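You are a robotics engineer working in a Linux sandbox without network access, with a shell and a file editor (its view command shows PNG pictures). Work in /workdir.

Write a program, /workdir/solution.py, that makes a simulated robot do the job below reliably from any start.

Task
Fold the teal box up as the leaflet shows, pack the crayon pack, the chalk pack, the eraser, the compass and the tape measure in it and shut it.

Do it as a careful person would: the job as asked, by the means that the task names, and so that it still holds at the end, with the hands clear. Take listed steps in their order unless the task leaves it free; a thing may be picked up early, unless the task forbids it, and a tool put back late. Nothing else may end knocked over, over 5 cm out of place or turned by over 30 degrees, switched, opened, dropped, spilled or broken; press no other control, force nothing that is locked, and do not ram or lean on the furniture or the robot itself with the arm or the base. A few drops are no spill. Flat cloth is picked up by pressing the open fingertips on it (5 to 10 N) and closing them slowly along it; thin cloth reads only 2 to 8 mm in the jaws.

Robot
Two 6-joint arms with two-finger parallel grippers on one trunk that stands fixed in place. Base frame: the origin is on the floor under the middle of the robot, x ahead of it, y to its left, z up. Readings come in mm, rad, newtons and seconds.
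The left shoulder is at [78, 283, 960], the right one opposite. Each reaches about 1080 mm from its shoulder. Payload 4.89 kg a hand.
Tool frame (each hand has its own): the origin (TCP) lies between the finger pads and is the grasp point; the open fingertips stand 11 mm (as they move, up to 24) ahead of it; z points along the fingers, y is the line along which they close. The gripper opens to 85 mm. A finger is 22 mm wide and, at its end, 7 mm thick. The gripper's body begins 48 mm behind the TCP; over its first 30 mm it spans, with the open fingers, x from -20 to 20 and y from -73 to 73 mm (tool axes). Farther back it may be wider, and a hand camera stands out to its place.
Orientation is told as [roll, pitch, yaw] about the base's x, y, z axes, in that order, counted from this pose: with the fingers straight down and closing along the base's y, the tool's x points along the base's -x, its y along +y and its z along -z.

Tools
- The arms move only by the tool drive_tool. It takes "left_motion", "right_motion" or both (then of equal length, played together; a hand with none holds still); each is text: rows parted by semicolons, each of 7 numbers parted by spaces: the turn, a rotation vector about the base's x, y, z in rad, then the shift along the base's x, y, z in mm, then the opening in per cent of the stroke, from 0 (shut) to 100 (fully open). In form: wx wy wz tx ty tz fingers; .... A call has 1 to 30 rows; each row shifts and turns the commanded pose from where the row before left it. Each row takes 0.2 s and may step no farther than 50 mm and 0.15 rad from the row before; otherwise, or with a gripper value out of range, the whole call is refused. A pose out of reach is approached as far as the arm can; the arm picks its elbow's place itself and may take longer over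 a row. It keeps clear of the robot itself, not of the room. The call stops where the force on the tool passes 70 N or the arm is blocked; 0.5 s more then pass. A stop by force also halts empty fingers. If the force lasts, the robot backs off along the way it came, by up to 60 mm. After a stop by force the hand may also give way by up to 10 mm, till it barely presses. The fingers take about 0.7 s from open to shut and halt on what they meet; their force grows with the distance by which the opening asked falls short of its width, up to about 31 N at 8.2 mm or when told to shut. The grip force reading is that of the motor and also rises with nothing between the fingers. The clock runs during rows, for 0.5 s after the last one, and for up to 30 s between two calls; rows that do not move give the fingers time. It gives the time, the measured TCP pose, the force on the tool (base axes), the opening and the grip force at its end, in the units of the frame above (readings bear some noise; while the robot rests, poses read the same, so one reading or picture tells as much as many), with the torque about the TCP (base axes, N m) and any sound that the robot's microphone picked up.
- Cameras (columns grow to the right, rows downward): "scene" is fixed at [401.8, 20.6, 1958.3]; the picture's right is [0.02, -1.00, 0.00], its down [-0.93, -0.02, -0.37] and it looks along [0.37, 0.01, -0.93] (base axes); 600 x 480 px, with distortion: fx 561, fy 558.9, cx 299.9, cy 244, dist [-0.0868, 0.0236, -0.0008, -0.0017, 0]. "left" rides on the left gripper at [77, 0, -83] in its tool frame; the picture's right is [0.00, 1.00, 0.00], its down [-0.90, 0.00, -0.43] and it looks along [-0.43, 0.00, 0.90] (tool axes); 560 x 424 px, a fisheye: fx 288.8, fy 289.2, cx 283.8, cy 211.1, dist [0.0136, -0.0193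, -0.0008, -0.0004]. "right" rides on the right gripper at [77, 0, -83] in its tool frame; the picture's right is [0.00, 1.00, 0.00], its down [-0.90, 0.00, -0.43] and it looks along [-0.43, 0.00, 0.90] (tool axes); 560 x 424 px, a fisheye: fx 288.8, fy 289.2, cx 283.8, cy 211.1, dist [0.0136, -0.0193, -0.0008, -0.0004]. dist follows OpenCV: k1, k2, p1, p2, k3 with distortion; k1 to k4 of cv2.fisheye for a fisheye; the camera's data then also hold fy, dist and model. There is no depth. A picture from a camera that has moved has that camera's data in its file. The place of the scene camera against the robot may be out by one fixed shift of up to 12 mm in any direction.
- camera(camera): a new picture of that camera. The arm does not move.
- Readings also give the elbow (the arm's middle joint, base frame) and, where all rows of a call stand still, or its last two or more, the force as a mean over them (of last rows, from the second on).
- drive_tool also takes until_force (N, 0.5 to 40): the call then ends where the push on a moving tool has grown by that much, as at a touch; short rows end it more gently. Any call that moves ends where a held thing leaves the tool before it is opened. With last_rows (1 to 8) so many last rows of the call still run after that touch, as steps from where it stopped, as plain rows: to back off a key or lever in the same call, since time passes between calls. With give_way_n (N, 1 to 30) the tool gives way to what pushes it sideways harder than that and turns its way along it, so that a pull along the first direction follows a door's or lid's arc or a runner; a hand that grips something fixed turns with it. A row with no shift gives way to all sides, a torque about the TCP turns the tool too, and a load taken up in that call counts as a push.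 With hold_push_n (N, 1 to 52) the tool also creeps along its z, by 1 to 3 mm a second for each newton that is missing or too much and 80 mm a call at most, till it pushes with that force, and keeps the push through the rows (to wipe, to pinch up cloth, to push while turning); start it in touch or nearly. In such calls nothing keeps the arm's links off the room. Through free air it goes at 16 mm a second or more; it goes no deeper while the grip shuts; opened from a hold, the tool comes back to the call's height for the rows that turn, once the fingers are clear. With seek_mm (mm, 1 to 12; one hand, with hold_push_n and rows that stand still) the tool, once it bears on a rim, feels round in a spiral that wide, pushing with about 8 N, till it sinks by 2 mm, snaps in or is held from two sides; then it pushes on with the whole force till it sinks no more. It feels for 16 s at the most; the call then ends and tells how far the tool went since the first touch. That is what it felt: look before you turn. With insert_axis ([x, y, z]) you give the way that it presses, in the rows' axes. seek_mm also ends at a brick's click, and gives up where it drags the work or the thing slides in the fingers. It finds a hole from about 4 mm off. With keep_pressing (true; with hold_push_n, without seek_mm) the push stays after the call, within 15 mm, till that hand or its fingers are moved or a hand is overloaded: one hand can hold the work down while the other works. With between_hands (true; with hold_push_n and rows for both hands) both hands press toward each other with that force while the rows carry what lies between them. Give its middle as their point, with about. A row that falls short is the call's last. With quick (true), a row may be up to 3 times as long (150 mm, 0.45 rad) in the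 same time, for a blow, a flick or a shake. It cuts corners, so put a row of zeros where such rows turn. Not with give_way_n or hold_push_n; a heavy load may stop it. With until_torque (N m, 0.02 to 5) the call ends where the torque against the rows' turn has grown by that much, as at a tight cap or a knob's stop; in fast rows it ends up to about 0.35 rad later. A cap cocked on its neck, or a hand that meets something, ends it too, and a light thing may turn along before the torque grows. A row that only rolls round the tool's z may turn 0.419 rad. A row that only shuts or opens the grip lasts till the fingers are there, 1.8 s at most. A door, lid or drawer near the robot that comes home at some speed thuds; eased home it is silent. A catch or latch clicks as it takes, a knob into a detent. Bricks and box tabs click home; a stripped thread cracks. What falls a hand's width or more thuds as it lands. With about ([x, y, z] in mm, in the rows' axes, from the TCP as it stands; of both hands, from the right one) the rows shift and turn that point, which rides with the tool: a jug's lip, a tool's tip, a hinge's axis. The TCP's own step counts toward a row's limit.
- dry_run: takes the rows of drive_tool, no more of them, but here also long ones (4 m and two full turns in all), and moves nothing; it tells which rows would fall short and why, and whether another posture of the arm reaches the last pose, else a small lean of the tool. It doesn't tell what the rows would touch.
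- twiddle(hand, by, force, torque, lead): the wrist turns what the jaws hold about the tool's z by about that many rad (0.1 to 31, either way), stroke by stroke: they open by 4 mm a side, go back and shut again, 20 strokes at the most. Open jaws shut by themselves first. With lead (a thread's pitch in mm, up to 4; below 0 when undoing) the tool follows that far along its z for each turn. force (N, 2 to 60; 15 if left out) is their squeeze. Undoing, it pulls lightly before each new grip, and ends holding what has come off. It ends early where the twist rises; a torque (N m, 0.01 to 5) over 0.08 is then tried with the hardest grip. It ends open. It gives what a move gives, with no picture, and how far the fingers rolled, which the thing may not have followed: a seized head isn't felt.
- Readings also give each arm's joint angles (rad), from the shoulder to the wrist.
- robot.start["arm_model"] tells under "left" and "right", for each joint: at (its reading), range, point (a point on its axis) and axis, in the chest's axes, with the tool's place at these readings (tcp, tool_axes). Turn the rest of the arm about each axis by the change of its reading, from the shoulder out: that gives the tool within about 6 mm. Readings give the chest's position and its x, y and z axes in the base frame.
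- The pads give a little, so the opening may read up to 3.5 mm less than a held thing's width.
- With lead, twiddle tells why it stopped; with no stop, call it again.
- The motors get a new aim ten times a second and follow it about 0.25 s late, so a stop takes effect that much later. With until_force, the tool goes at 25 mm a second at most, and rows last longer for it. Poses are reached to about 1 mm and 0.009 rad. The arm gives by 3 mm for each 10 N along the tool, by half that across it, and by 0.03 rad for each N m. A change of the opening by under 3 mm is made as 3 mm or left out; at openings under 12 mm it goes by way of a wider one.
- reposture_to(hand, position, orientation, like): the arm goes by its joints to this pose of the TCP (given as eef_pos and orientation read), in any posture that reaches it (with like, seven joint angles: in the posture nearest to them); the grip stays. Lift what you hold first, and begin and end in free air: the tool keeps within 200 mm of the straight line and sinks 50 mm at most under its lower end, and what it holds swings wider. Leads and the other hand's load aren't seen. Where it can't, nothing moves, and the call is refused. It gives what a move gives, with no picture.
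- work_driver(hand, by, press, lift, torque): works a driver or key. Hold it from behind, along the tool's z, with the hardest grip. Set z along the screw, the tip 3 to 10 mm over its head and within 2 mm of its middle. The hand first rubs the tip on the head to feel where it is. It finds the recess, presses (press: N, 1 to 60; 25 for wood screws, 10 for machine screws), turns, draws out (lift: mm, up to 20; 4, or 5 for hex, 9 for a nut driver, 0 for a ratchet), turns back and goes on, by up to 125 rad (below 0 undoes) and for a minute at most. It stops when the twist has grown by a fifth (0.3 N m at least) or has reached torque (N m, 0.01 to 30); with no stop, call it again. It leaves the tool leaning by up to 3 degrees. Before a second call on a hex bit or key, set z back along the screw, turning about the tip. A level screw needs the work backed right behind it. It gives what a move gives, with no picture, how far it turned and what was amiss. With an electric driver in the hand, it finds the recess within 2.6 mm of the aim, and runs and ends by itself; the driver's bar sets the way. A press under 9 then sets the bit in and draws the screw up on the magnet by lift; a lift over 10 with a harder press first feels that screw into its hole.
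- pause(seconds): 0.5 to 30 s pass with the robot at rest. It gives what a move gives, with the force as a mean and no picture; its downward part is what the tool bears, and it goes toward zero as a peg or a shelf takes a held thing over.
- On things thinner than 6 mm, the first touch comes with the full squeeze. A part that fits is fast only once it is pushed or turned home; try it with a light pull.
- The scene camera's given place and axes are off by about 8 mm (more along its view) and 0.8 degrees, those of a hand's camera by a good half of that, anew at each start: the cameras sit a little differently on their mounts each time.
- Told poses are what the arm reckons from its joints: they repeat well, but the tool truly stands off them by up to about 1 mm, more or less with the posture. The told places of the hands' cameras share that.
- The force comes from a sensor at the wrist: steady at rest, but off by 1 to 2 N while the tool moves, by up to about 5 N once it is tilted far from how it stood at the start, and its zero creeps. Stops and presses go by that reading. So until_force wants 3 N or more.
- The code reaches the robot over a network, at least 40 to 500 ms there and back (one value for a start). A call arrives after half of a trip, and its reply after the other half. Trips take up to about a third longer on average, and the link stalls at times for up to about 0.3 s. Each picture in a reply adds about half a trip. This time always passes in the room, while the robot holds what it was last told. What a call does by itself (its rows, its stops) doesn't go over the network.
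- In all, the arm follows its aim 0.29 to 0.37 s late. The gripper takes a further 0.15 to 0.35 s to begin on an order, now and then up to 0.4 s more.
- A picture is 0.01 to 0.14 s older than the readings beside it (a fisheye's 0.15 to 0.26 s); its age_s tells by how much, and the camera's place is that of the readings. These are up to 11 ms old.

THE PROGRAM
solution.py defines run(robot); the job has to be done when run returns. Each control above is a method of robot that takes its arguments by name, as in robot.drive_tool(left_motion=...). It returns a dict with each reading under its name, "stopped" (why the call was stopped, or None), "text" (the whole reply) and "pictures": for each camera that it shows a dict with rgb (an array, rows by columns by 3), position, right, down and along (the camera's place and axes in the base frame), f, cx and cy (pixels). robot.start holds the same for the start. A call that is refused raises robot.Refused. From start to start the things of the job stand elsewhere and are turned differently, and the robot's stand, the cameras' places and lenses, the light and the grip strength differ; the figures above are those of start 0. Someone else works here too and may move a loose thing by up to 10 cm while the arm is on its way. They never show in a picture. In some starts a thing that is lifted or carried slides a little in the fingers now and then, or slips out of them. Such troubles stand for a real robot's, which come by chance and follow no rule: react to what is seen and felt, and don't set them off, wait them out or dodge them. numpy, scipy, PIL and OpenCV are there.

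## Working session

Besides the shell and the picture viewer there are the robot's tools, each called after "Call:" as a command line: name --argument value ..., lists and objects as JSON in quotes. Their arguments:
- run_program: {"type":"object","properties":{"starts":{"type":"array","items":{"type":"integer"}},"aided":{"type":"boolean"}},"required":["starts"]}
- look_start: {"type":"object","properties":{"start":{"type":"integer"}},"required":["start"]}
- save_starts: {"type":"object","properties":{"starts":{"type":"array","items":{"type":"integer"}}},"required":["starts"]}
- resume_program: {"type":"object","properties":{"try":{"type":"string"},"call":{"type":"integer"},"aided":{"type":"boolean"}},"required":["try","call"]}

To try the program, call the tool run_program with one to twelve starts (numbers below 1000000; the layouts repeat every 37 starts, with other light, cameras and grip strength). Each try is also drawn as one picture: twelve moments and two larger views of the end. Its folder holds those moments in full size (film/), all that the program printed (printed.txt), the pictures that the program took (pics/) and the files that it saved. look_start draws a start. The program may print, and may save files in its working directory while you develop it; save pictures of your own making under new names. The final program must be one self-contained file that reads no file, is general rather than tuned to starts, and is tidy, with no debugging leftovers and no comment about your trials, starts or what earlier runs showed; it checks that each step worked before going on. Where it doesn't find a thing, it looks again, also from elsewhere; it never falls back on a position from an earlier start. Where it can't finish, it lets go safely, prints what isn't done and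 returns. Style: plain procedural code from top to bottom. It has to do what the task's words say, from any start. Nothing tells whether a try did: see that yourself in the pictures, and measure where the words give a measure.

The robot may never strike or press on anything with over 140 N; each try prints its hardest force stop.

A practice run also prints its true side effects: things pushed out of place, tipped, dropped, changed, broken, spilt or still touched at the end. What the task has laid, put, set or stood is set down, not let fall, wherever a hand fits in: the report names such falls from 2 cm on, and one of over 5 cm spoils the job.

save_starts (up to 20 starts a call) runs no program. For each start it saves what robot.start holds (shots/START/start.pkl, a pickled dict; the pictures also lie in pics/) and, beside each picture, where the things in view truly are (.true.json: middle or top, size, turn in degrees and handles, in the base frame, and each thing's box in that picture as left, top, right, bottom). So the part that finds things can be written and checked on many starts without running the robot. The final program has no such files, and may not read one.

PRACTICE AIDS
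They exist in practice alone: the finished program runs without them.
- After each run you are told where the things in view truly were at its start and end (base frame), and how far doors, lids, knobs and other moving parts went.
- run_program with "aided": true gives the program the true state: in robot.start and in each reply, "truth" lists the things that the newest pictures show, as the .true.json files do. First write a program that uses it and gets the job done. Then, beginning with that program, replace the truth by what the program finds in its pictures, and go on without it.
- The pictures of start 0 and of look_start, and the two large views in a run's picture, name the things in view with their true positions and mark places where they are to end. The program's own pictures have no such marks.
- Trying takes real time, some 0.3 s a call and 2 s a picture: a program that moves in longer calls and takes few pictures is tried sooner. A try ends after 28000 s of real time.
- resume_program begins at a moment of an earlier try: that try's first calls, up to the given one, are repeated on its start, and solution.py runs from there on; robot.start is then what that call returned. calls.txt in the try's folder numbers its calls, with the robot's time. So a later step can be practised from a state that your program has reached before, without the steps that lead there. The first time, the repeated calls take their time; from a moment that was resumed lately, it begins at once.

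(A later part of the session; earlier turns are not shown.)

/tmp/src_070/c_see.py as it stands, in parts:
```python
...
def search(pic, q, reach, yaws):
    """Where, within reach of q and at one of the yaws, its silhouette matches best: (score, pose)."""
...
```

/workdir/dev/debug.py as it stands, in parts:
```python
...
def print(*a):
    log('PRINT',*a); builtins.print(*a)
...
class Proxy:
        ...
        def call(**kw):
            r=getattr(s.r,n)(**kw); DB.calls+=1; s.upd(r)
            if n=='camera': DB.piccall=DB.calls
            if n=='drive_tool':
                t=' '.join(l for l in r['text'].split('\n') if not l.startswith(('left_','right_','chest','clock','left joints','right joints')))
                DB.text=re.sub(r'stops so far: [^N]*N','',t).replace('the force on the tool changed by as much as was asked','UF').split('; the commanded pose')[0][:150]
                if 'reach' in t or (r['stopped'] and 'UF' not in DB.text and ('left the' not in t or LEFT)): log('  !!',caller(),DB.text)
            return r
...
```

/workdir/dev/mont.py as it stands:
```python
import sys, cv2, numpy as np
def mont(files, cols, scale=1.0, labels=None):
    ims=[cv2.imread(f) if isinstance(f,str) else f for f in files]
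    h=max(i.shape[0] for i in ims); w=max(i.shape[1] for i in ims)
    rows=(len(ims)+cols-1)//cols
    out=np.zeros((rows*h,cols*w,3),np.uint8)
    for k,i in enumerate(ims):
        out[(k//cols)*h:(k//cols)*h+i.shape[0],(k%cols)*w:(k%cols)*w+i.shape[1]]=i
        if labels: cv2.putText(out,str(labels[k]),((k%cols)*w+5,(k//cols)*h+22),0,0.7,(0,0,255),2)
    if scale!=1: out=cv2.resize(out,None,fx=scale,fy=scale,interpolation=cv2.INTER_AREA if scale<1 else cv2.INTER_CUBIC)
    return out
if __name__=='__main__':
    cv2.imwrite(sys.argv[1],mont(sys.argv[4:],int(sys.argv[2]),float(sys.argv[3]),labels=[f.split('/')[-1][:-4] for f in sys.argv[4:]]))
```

View /tmp/m.png

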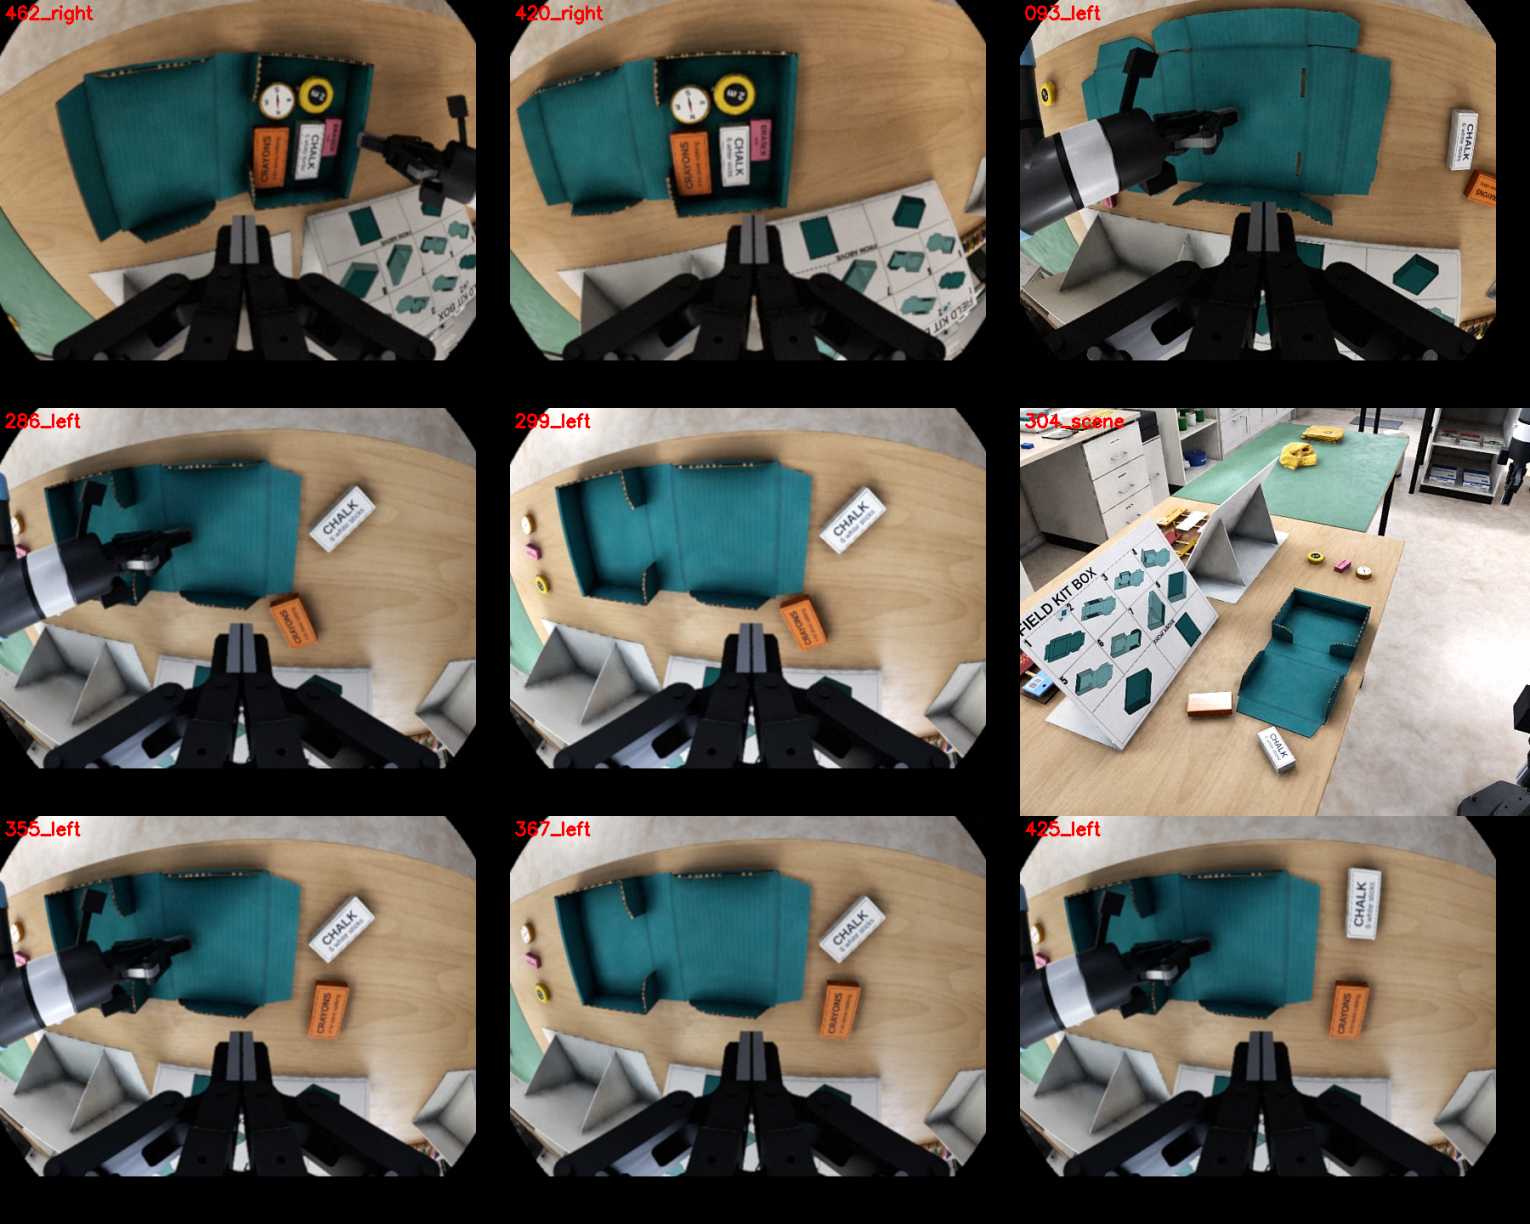

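View /tmp/m2.png

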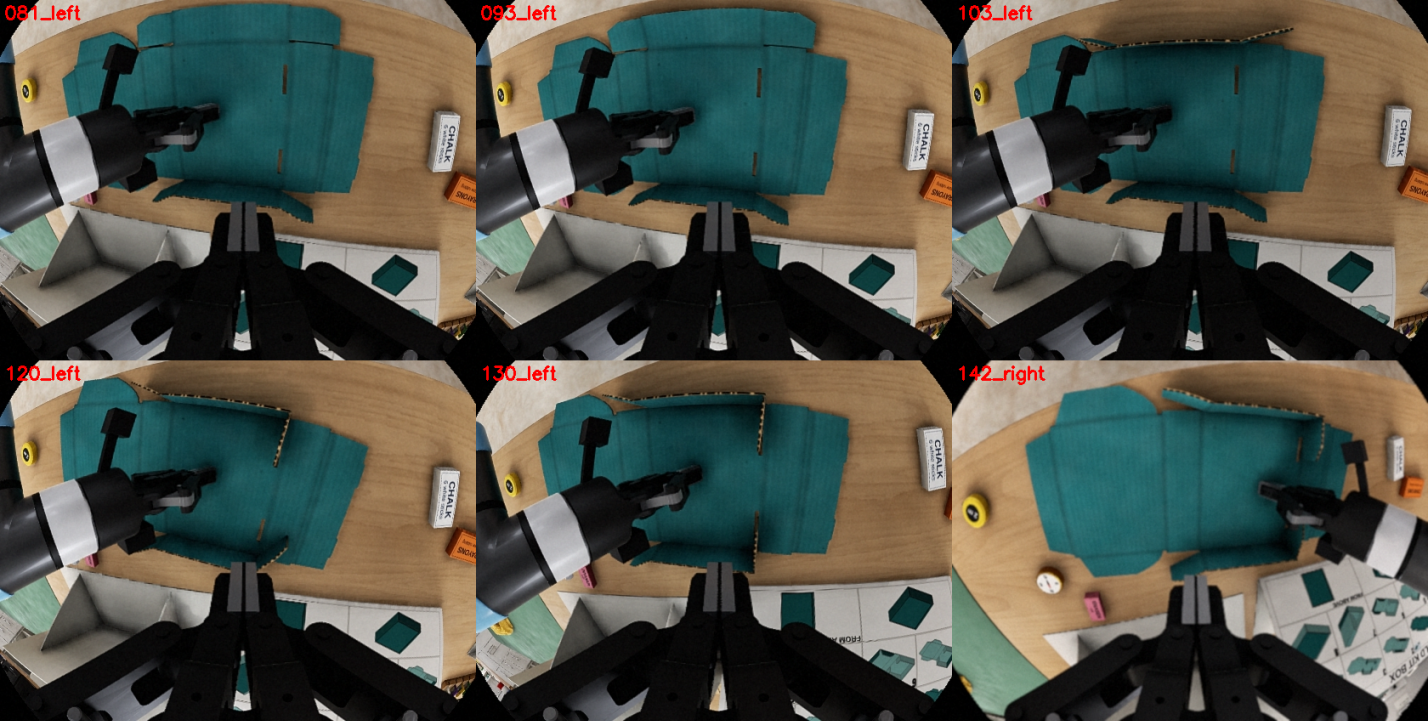

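```bash
cd /workdir; python3 - <<'EOF'
import glob,re
for f in sorted(glob.glob('runs/06[1-7]*/log.txt')):
    t=open(f).read()
    m=re.search(r'STAGE 2 call.*?(?=STAGE 3|END|\Z)',t,re.S); pre=re.search(r'STAGE 1 call.*?(?=STAGE 2)',t,re.S)
    if not m or not pre: continue
    pat=r'LOOK \d+ \d+s \S+ \((\d+),(-?\d+),(\S+)\)'
    l=re.findall(pat,pre[0])[-1:]+re.findall(pat,m[0]); y=[float(a[2]) for a in l]
    if max(y)-min(y)>1.8 or len(l)>4: print(f.split('/')[1],l)
EOF
sed -n '/STAGE 2/,/STAGE 3/p' runs/066_start38/log.txt | cut -c1-150 | head -24; ls shots | tr '\n' ' '; cat dev/P.py; cat dev/room.py | head -30
```

```text
061_start0 [('776', '-15', '0.3'), ('777', '-15', '0.2'), ('778', '-11', '0.2'), ('779', '-12', '0.2'), ('778', '-13', '-0.1'), ('780', '-16', '-0.1')]
061_start1 [('759', '126', '-0.2'), ('760', '126', '-0.2'), ('761', '123', '-0.1'), ('761', '123', '-0.1'), ('761', '124', '0.1'), ('763', '128', '-0.1')]
061_start10 [('771', '60', '-0.4'), ('771', '60', '-0.5'), ('772', '64', '-0.4'), ('772', '64', '-0.4'), ('772', '63', '-0.4'), ('774', '63', '-0.0')]
061_start11 [('765', '-31', '0.1'), ('766', '-31', '0.0'), ('767', '-28', '-0.1'), ('767', '-28', '-0.1'), ('767', '-29', '-0.2'), ('769', '-32', '-0.3')]
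061_start12 [('763', '-84', '0.2'), ('764', '-85', '0.2'), ('765', '-82', '0.0'), ('765', '-82', '0.0'), ('765', '-83', '0.0'), ('766', '-84', '0.2')]
061_start13 [('772', '-80', '-0.0'), ('773', '-80', '-0.1'), ('774', '-77', '-0.2'), ('774', '-77', '-0.3'), ('774', '-78', '-0.4'), ('774', '-83', '0.3')]
061_start14 [('755', '109', '-0.4'), ('755', '109', '-0.4'), ('755', '113', '-0.4'), ('756', '113', '-0.4'), ('755', '112', '-0.4'), ('757', '110', '-0.3')]
061_start3 [('777', '-50', '0.1'), ('777', '-50', '0.1'), ('778', '-47', '-0.1'), ('778', '-47', '-0.1'), ('778', '-47', '-0.1'), ('779', '-49', '-0.3')]
061_start4 [('775', '-28', '0.2'), ('775', '-29', '0.2'), ('776', '-25', '-0.0'), ('776', '-25', '-0.0'), ('776', '-26', '-0.1'), ('777', '-29', '-0.1')]
061_start6 [('775', '-30', '0.2'), ('776', '-30', '0.1'), ('777', '-27', '0.0'), ('777', '-27', '0.1'), ('777', '-28', '-0.1'), ('777', '-26', '0.7'), ('777', '-26', '0.6'), ('780', '-27', '1.0')]
061_start7 [('774', '49', '-0.4'), ('774', '49', '-0.5'), ('775', '53', '-0.4'), ('775', '52', '-0.4'), ('775', '51', '-0.4'), ('776', '49', '-0.0')]
061_start8 [('775', '30', '-0.5'), ('775', '30', '-0.5'), ('776', '34', '-0.5'), ('777', '33', '-0.5'), ('776', '32', '-0.8'), ('778', '30', '-0.7')]
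STAGE 2 call 73 180s folding the ears
 m74 185s bend_ear:881 l[143.1 -97.  110.7] F[0.6 0.5 1.7] o0.0 Fs=89 Ns=88 Ffe=-22 Nfe=-17 Fbe=-22 Nbe=-17 d(0.1,0.7,0.1) 
 m75 187s feel_down:520 l[143.1 -96.9  52.5] F[ 0.3 -0.7  1. ] o0.0 Fs=89 Ns=88 Ffe=-22 Nfe=-17 Fbe=-22 Nbe=-17 d(0.1,0.7,0.1) 
 m76 188s feel_down:521 l[143.4 -97.6  44.4] F[0.6 0.1 1.4] o0.0 Fs=89 Ns=88 Ffe=-22 Fbe=-22 Nbe=-17 d(0.1,0.7,0.1) 
 m77 193s bend_ear:881 l[ 70.7 -46.3  51.5] F[ 1.2 -0.5  0.7] o0.0 Fs=83 Ns=88 Ffe=152 Fbe=-22 Nbe=-17 d(0.1,0.7,0.1) 
 m79 200s bend_ear:883 l[  72.  -111.   110.3] F[ 1.3 -0.2  0.6] o0.0 Fs=83 Ns=88 Ffe=88 Fbe=-22 Nbe=-17 d(0.1,0.7,0.1) 
 m80 204s bend_ear:881 l[-144.2  -88.9  110.4] F[ 1.3 -0.5  0.7] o0.0 Fs=83 Ns=88 Ffe=88 Nfe=-17 Fbe=-22 Nbe=-17 d(0.1,0.7,0.1) 
 m81 205s feel_down:520 l[-143.9  -88.5   52.5] F[ 1.  -0.3  0.5] o0.0 Fs=83 Ns=88 Ffe=88 Nfe=-17 Fbe=-22 Nbe=-17 d(0.1,0.7,0.1) 
 m82 207s feel_down:521 l[-144.5  -88.9   44.7] F[ 1.3 -0.4  0.7] o0.0 Fs=83 Ns=88 Ffe=88 Nfe=-17 Fbe=-22 Nbe=-17 d(0.1,0.7,0.1) 
 m83 213s bend_ear:881 l[-70.4 -46.3  51.1] F[ 0.8 -0.5  0.6] o0.0 Fs=83 Ns=81 Ffe=88 Nfe=151 Nbe=-17 d(0.1,0.7,0.1) 
 m85 219s bend_ear:883 l[ -72.2 -112.6  110. ] F[ 1.2 -0.3  0.4] o0.0 Fs=83 Ns=81 Ffe=88 Nfe=88 Nbe=-17 d(0.1,0.7,0.1) 
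 m86 221s fold_ears:896 l[-17.8 -63.6 239.4] F[ 1.3 -0.3  0.6] o0.0 Fs=83 Ns=81 Ffe=88 Nfe=88 Fbe=-22 Nbe=-17 d(0.1,0.7,0.1) 
LOOK 87 221s fold_ears:896 (761,126,-0.2) d(0.8,0.7,0.2) Fs=83 Ns=81 Ffe=88 Nfe=88 Fbe=-22 Nbe=-17
 m88 227s let_go:551 r[-14.9  27.4  43.8] F[-0.2  0.2  0.6] o0.0 Fs=83 Ns=81 Ffe=88 Nfe=88 Fbe=-22 Nbe=-17 d(-2.2,1.8,0.2) 
 m89 228s let_go:553 r[-14.2  27.6 129.9] F[-0.6  0.2  1.2] o0.0 Fs=83 Ns=81 Ffe=88 Nfe=88 Fbe=-22 Nbe=-17 d(-2.2,1.8,0.2) 
 m90 231s aside:558 r[-60.1 364.5 224. ] F[-0.3  0.3  0.4] o0.0 Fs=83 Ns=81 Ffe=88 Nfe=88 d(-2.2,1.8,0.2) 
 m91 232s aside:558 r[-60.  364.5 224.1] F[-0.4  0.5  0.5] o0.0 Fs=83 Ns=81 Ffe=88 Nfe=88 d(-2.2,1.8,0.2) 
 m92 234s hold:545 l[  0.4 -27.6 109.7] F[ 1.2 -0.5  0.7] o0.0 Fs=83 Ns=81 Ffe=88 Nfe=88 Fbe=-22 d(-2.2,1.8,0.2) 
 m93 237s feel_down:520 l[  0.1 -25.9  49.5] F[ 1.6 -0.7  0.6] o0.0 Fs=83 Ns=81 Ffe=88 Nfe=88 Fbe=-22 d(-2.2,1.8,0.2) 
 m94 238s feel_down:521 l[ -0.2 -27.   29.4] F[1.6 0.1 0.4] o0.0 Fs=83 Ns=81 Ffe=88 Nfe=88 Fbe=-22 d(-2.2,1.8,0.2) 
 m95 240s hold:545 l[ -0.2 -27.   29.4] F[1.7 0.4 0.5] o0.0 Fs=83 Ns=81 Ffe=88 Nfe=88 Fbe=-22 d(-2.2,1.8,0.2) 
 m96 242s press:535 l[ -0.  -27.1  23.9] F[-7.1 -4.1 25.7] o0.0 Fs=83 Ns=81 Ffe=88 Nfe=88 Fbe=-22 d(-2.2,1.8,0.2) 
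 m97 246s pin:786 r[-17.3 124.1 239.1] F[-0.3  0.3  0.6] o0.0 Fs=83 Ns=81 Ffe=88 Nfe=88 Fbe=-22 d(-2.2,1.8,0.2) 
LOOK 98 246s pin:786 (759,125,-0.2) d(0.4,0.5,0.2) Fs=82 Ns=81 Ffe=89 Nfe=89 Fbe=-23 Nbe=-17
0 1 10 11 12 13 14 15 16 17 18 19 2 20 21 22 23 24 25 26 27 28 29 3 30 31 32 33 34 35 36 4 5 6 7 8 9 import glob,pickle,json,time
exec(''.join(open(f).read() for f in sorted(glob.glob('/workdir/src/[a-y]_*.py'))))
np.set_printoptions(precision=2,suppress=True,linewidth=200)
S.mounts={}; S.things={}
def upg(q): return q and {**place("",0,0),**q}
import sys; sys.path.insert(0,'/workdir/dev')
from mont import mont
TN={'far side':'right side','near side':'left side','far front ear':'right front ear','near front ear':'left front ear','far back ear':'right back ear','near back ear':'left back ear','far wing':'right lid wing','near wing':'left lid wing','flap':'lid flap'}
def flat(x,y,yaw): return dict({n:0. for n in PANELS},name='box',x=x,y=y,z=0.,yaw=yaw,mirror=1,pitch=0.,roll=0.,lie=0)
def draw(pic,q,k=2,reach=3):
    im=cv2.resize(np.clip(255*(pic['rgb'][...,::-1]/255.)**.7,0,255).astype(np.uint8),None,fx=k,fy=k,interpolation=cv2.INTER_CUBIC)
    for qq in (q if isinstance(q,list) else [q]):
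        i,px,out=outline(pic,qq); e=edges(pic,qq,px,out,reach)
        for p,o,d in zip(px,out,e):
            c=tuple(int(round(x)) for x in (p+.5)*k-.5); cv2.circle(im,c,1 if k<2 else 2,(0,0,255) if not abs(d)<2 else (0,255,255) if abs(d)>.7 else (0,255,0),-1)
    return im
def load(f):
    p=json.load(open(f[:-4]+'.json')); p['rgb']=cv2.imread(f)[...,::-1].copy(); return prepare(p,f[:-4].split('_')[-1])

def case(run,n):
    """picture, prior, doubts, result and truth of a logged fit"""
    d='/workdir/runs/'+run.strip('/')
    q,doubts,r,mounts,now,*pos=pickle.load(open(f'{d}/fit_{n:03d}.pkl','rb')); S.mounts=mounts
    pics=[f for f in sorted(glob.glob(d+'/pics/*t.json')) if not f.split('/')[-1].startswith('000')]
    if pos: f=[f for f in pics if json.load(open(f))['position']==list(pos[0][0]) and json.load(open(f))['age_s']==pos[0][1]][0]
    else: f=pics[8+sorted(glob.glob(d+'/fit_*.pkl')).index(f'{d}/fit_{n:03d}.pkl')]
    return load(f[:-5]+'.png'),upg(q),doubts,upg(r),now
def true_q(q,now):
    q=dict(q)
    for n in PANELS:
        m=n.replace('far','X').replace('near','far').replace('X','near') if q['mirror']<0 else n
        t=now.get('teal box '+TN.get(m,m))
        if t and 'now' in t: q[n]=t['now']
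    return q

def dcase(run,n):
    d=sorted(glob.glob('/workdir/runs/'+run))[-1]
    box,name,things,mounts,now,pos=pickle.load(open(f'{d}/fit_{n:03d}d.pkl','rb')); S.mounts=mounts; S.box=upg(box); S.things={k:upg(v) for k,v in things.items()}
    f=[f for f in sorted(glob.glob(d+'/pics/*t.json'))[::-1] if (lambda j:j['position']==list(pos[0]) and j['age_s']==pos[1])(json.load(open(f)))][0]
    return load(f[:-5]+'.png'),name,now
def drops():
    import re
    for f in sorted(glob.glob('/workdir/runs/061*/log.txt')):
        for l in open(f):
            m=re.match(r'DROP (.*) \[(\d+), (\d+), (\d+)\]',l)
            if m: yield f.split('/')[-2],m[1],[int(x) for x in m.groups()[1:]]
def bright(pic): return np.clip(255*(pic['rgb'][...,::-1]/255.)**.75,0,255).astype(np.uint8)
import sys; sys.path.insert(0,'/workdir/dev')
from geo import truth
import numpy as np, cv2
N=['crayon pack','chalk pack','eraser','compass','tape measure']
half=np.array([(75,-181),(103,-133),(150,-133),(150,126),(138,175),(138,250),(81,306)],float)
out=np.vstack([half,half[::-1]*(-1,1)])
def rect(t):
    a=np.radians(t['yaw']); R=np.array([[np.cos(a),-np.sin(a)],[np.sin(a),np.cos(a)]])
    return np.array([(i,j) for i in (-.5,0,.5) for j in (-.5,0,.5)])*t['size'][:2]@R.T+t['centre'][:2]
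def clear(c,a,pts):
    R=np.array([[np.cos(a),-np.sin(a)],[np.sin(a),np.cos(a)]]); P=(out@R.T+c).astype(np.float32)
    return min(-cv2.pointPolygonTest(P,(float(p[0]),float(p[1])),True) for p in pts)
for i in range(37):
    T=truth(i); b=T['teal box']; c0=np.array(b['centre'][:2]); a0=np.radians(b['yaw']); m=1 if abs(a0)<1.6 else -1
    its={n:T[n] for n in N if n in T}; pts=np.vstack([rect(t) for t in its.values()])
    a1=0 if m>0 else np.pi; x=min(c0[0],765)
    res=[]
    for y in range(-130,21,30):
        c1=np.array([x,m*y]); res.append(min(clear(c0+(c1-c0)*t,a0+(a1-a0)*t,pts) for t in np.linspace(.3,1,8)))
    far=[(n[:4],int(np.hypot(t['centre'][0]-78,abs(t['centre'][1])-283))) for n,t in its.items() if np.hypot(t['centre'][0]-78,abs(t['centre'][1])-283)>860]
    print(i,c0.astype(int),int(b['yaw']),len(its),'c0 %d'%clear(c0,a0,pts),np.round(res).astype(int),''.join('L' if t['centre'][1]>c0[1] else 'R' for t in its.values()),far)
```

```bash
cd /workdir; ls runs/070_start70/pics/*.png | xargs -n1 basename | tr '\n' ' ' | cut -c1-420; echo; sed -n 88,125p runs/074_start75/calls.txt | tr '\n' ';'; head -c 900 runs/074_start75/pics/103_left.json
```

```text
000_left.png 000_right.png 000_scene.png 002_scene.png 005_right.png 007_right.png 010_right.png 012_right.png 017_left.png 020_left.png 022_left.png 025_left.png 036_right.png 045_right.png 058_right.png 069_right.png 083_right.png 093_right.png 110_right.png 127_right.png 140_left.png 156_left.png 168_right.png 175_right.png 187_right.png 196_right.png 204_right.png 262_right.png 270_left.png 280_left.png 289_left.

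88 221.4 s drive_tool;89 222.6 s drive_tool;90 227.6 s drive_tool;91 231.2 s pause;92 233.4 s drive_tool;93 235.7 s drive_tool;94 235.8 s camera;95 247.0 s drive_tool;96 248.4 s drive_tool;97 249.4 s drive_tool;98 254.4 s drive_tool;99 260.1 s pause;100 262.3 s drive_tool;101 264.5 s drive_tool;102 264.7 s camera;103 267.2 s drive_tool;104 268.4 s drive_tool;105 271.4 s drive_tool;106 272.4 s drive_tool;107 275.1 s drive_tool;108 276.5 s drive_tool;109 278.1 s drive_tool;110 279.1 s drive_tool;111 281.1 s drive_tool;112 284.6 s drive_tool;113 284.8 s camera;114 287.1 s drive_tool;115 288.6 s drive_tool;116 289.7 s drive_tool;117 294.7 s drive_tool;118 298.4 s pause;119 300.6 s drive_tool;120 302.6 s drive_tool;121 304.1 s drive_tool;122 305.2 s drive_tool;123 310.2 s drive_tool;124 313.8 s pause;125 316.1 s drive_tool;{"position": [660.0, 201.4, 1055.1], "right": [0.0137, 0.9852, -0.1707], "down": [0.863, 0.0746, 0.4996], "along": [0.505, -0.1542, -0.8492], "f": 288.8, "cx": 283.8, "cy": 211.1, "fy": 289.2, "dist": [0.0136, -0.0193, -0.0008, -0.0004], "model": "fisheye", "age_s": 0.26}
```

```bash
cd /workdir; sed -n 70,95p runs/074_start75/calls.txt | tr '\n' ';'; echo; sed -n 70,100p runs/070_start70/calls.txt | tr '\n' ';'; q=runs/070_start70/pics; python3 dev/mont.py /tmp/m2.png 2 1.2 $q/069_right.png $q/093_right.png $q/110_right.png $q/127_right.png
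```

```text
70 168.3 s drive_tool;71 170.9 s drive_tool;72 171.0 s camera;73 173.3 s drive_tool;74 174.8 s drive_tool;75 176.8 s drive_tool;76 182.0 s drive_tool;77 192.7 s pause;78 196.2 s drive_tool;79 199.5 s drive_tool;80 199.6 s camera;81 204.5 s drive_tool;82 205.9 s drive_tool;83 207.0 s drive_tool;84 212.2 s drive_tool;85 215.8 s pause;86 218.0 s drive_tool;87 220.0 s drive_tool;88 221.4 s drive_tool;89 222.6 s drive_tool;90 227.6 s drive_tool;91 231.2 s pause;92 233.4 s drive_tool;93 235.7 s drive_tool;94 235.8 s camera;95 247.0 s drive_tool;
70 156.8 s pause;71 159.3 s drive_tool;72 161.8 s drive_tool;73 161.9 s camera;74 166.7 s drive_tool;75 168.0 s drive_tool;76 169.1 s drive_tool;77 174.1 s drive_tool;78 177.7 s pause;79 179.9 s drive_tool;80 181.8 s drive_tool;81 183.2 s drive_tool;82 184.3 s drive_tool;83 189.2 s drive_tool;84 192.9 s pause;85 195.0 s drive_tool;86 197.2 s drive_tool;87 197.3 s camera;88 203.3 s drive_tool;89 204.7 s drive_tool;90 205.6 s drive_tool;91 210.6 s drive_tool;92 216.3 s pause;93 218.4 s drive_tool;94 220.4 s drive_tool;95 221.7 s drive_tool;96 222.8 s drive_tool;97 227.7 s drive_tool;98 233.4 s pause;99 235.6 s drive_tool;100 237.7 s drive_tool;
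```

View /tmp/m2.png

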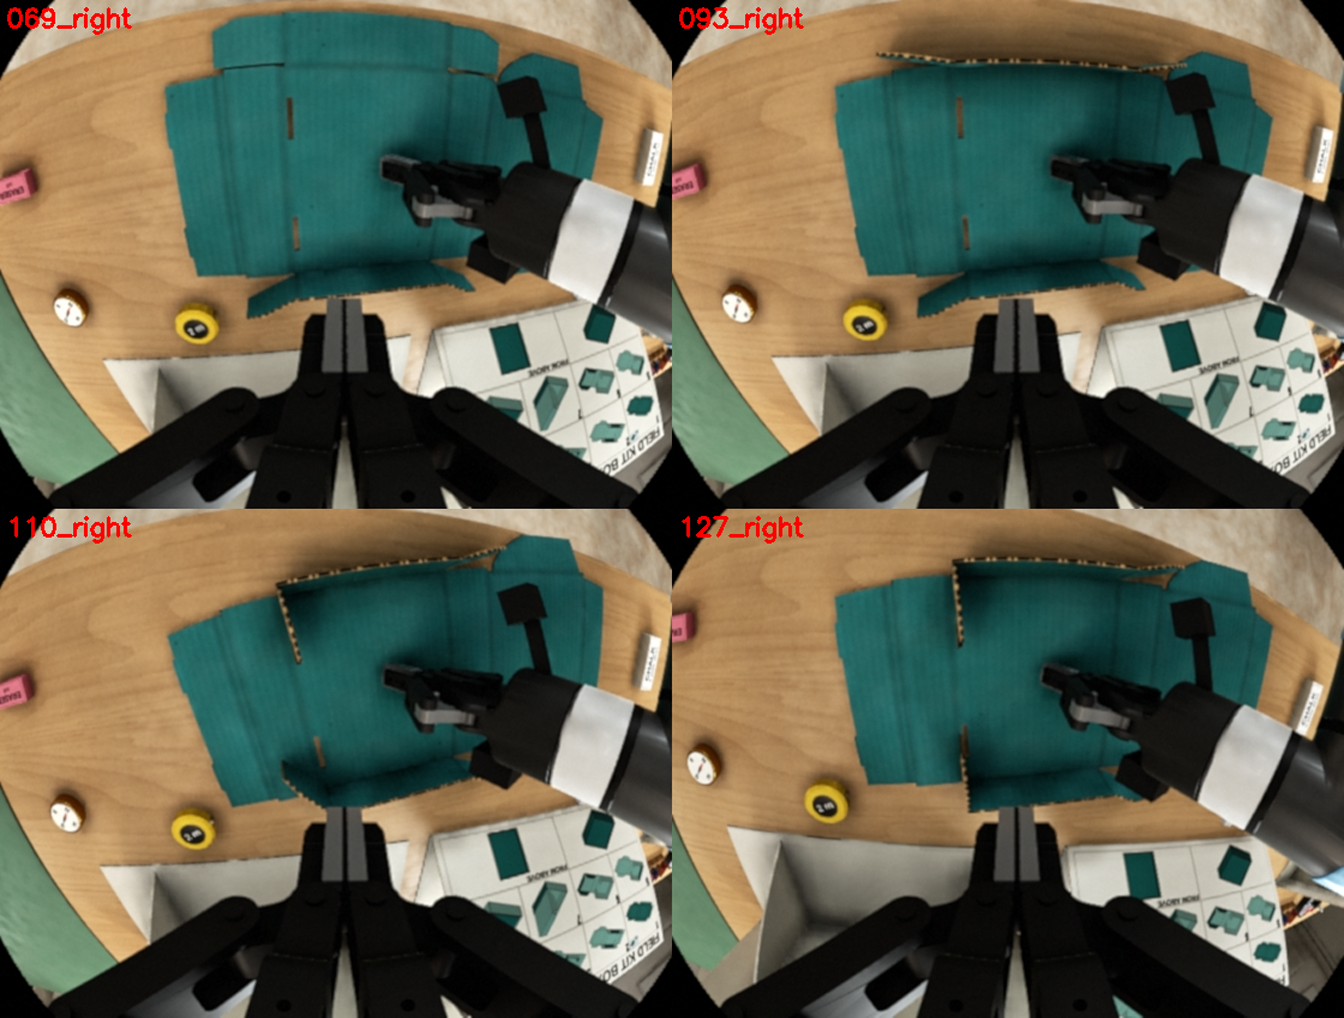

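```bash
cd /workdir && cmp solution.py /tmp/solution_074.py && echo same && wc -l solution.py && python -m py_compile solution.py && grep -n -i -E "open\(|pickle|truth|imwrite|\.save\(|start [0-9]|trial|debug|TODO" solution.py | head -20; ls
```

```text
same
1540 solution.py
898:        todo = [(end + which, su) for end, su in SIDES if S.box[end + which] < 76]
899:        if not todo:
901:        for name, su in todo:
904:        look(hand, seen_from, {name: range(-32, 115, 4) for name, _ in todo})
919:        todo = [(end, su) for end, su in SIDES if abs(S.box[end + " side"] - 89.5) > 2.5]
920:        if not todo:
922:        for end, su in todo:
__pycache__
dev
pics
runs
shots
solution.py
src
start0
v
```

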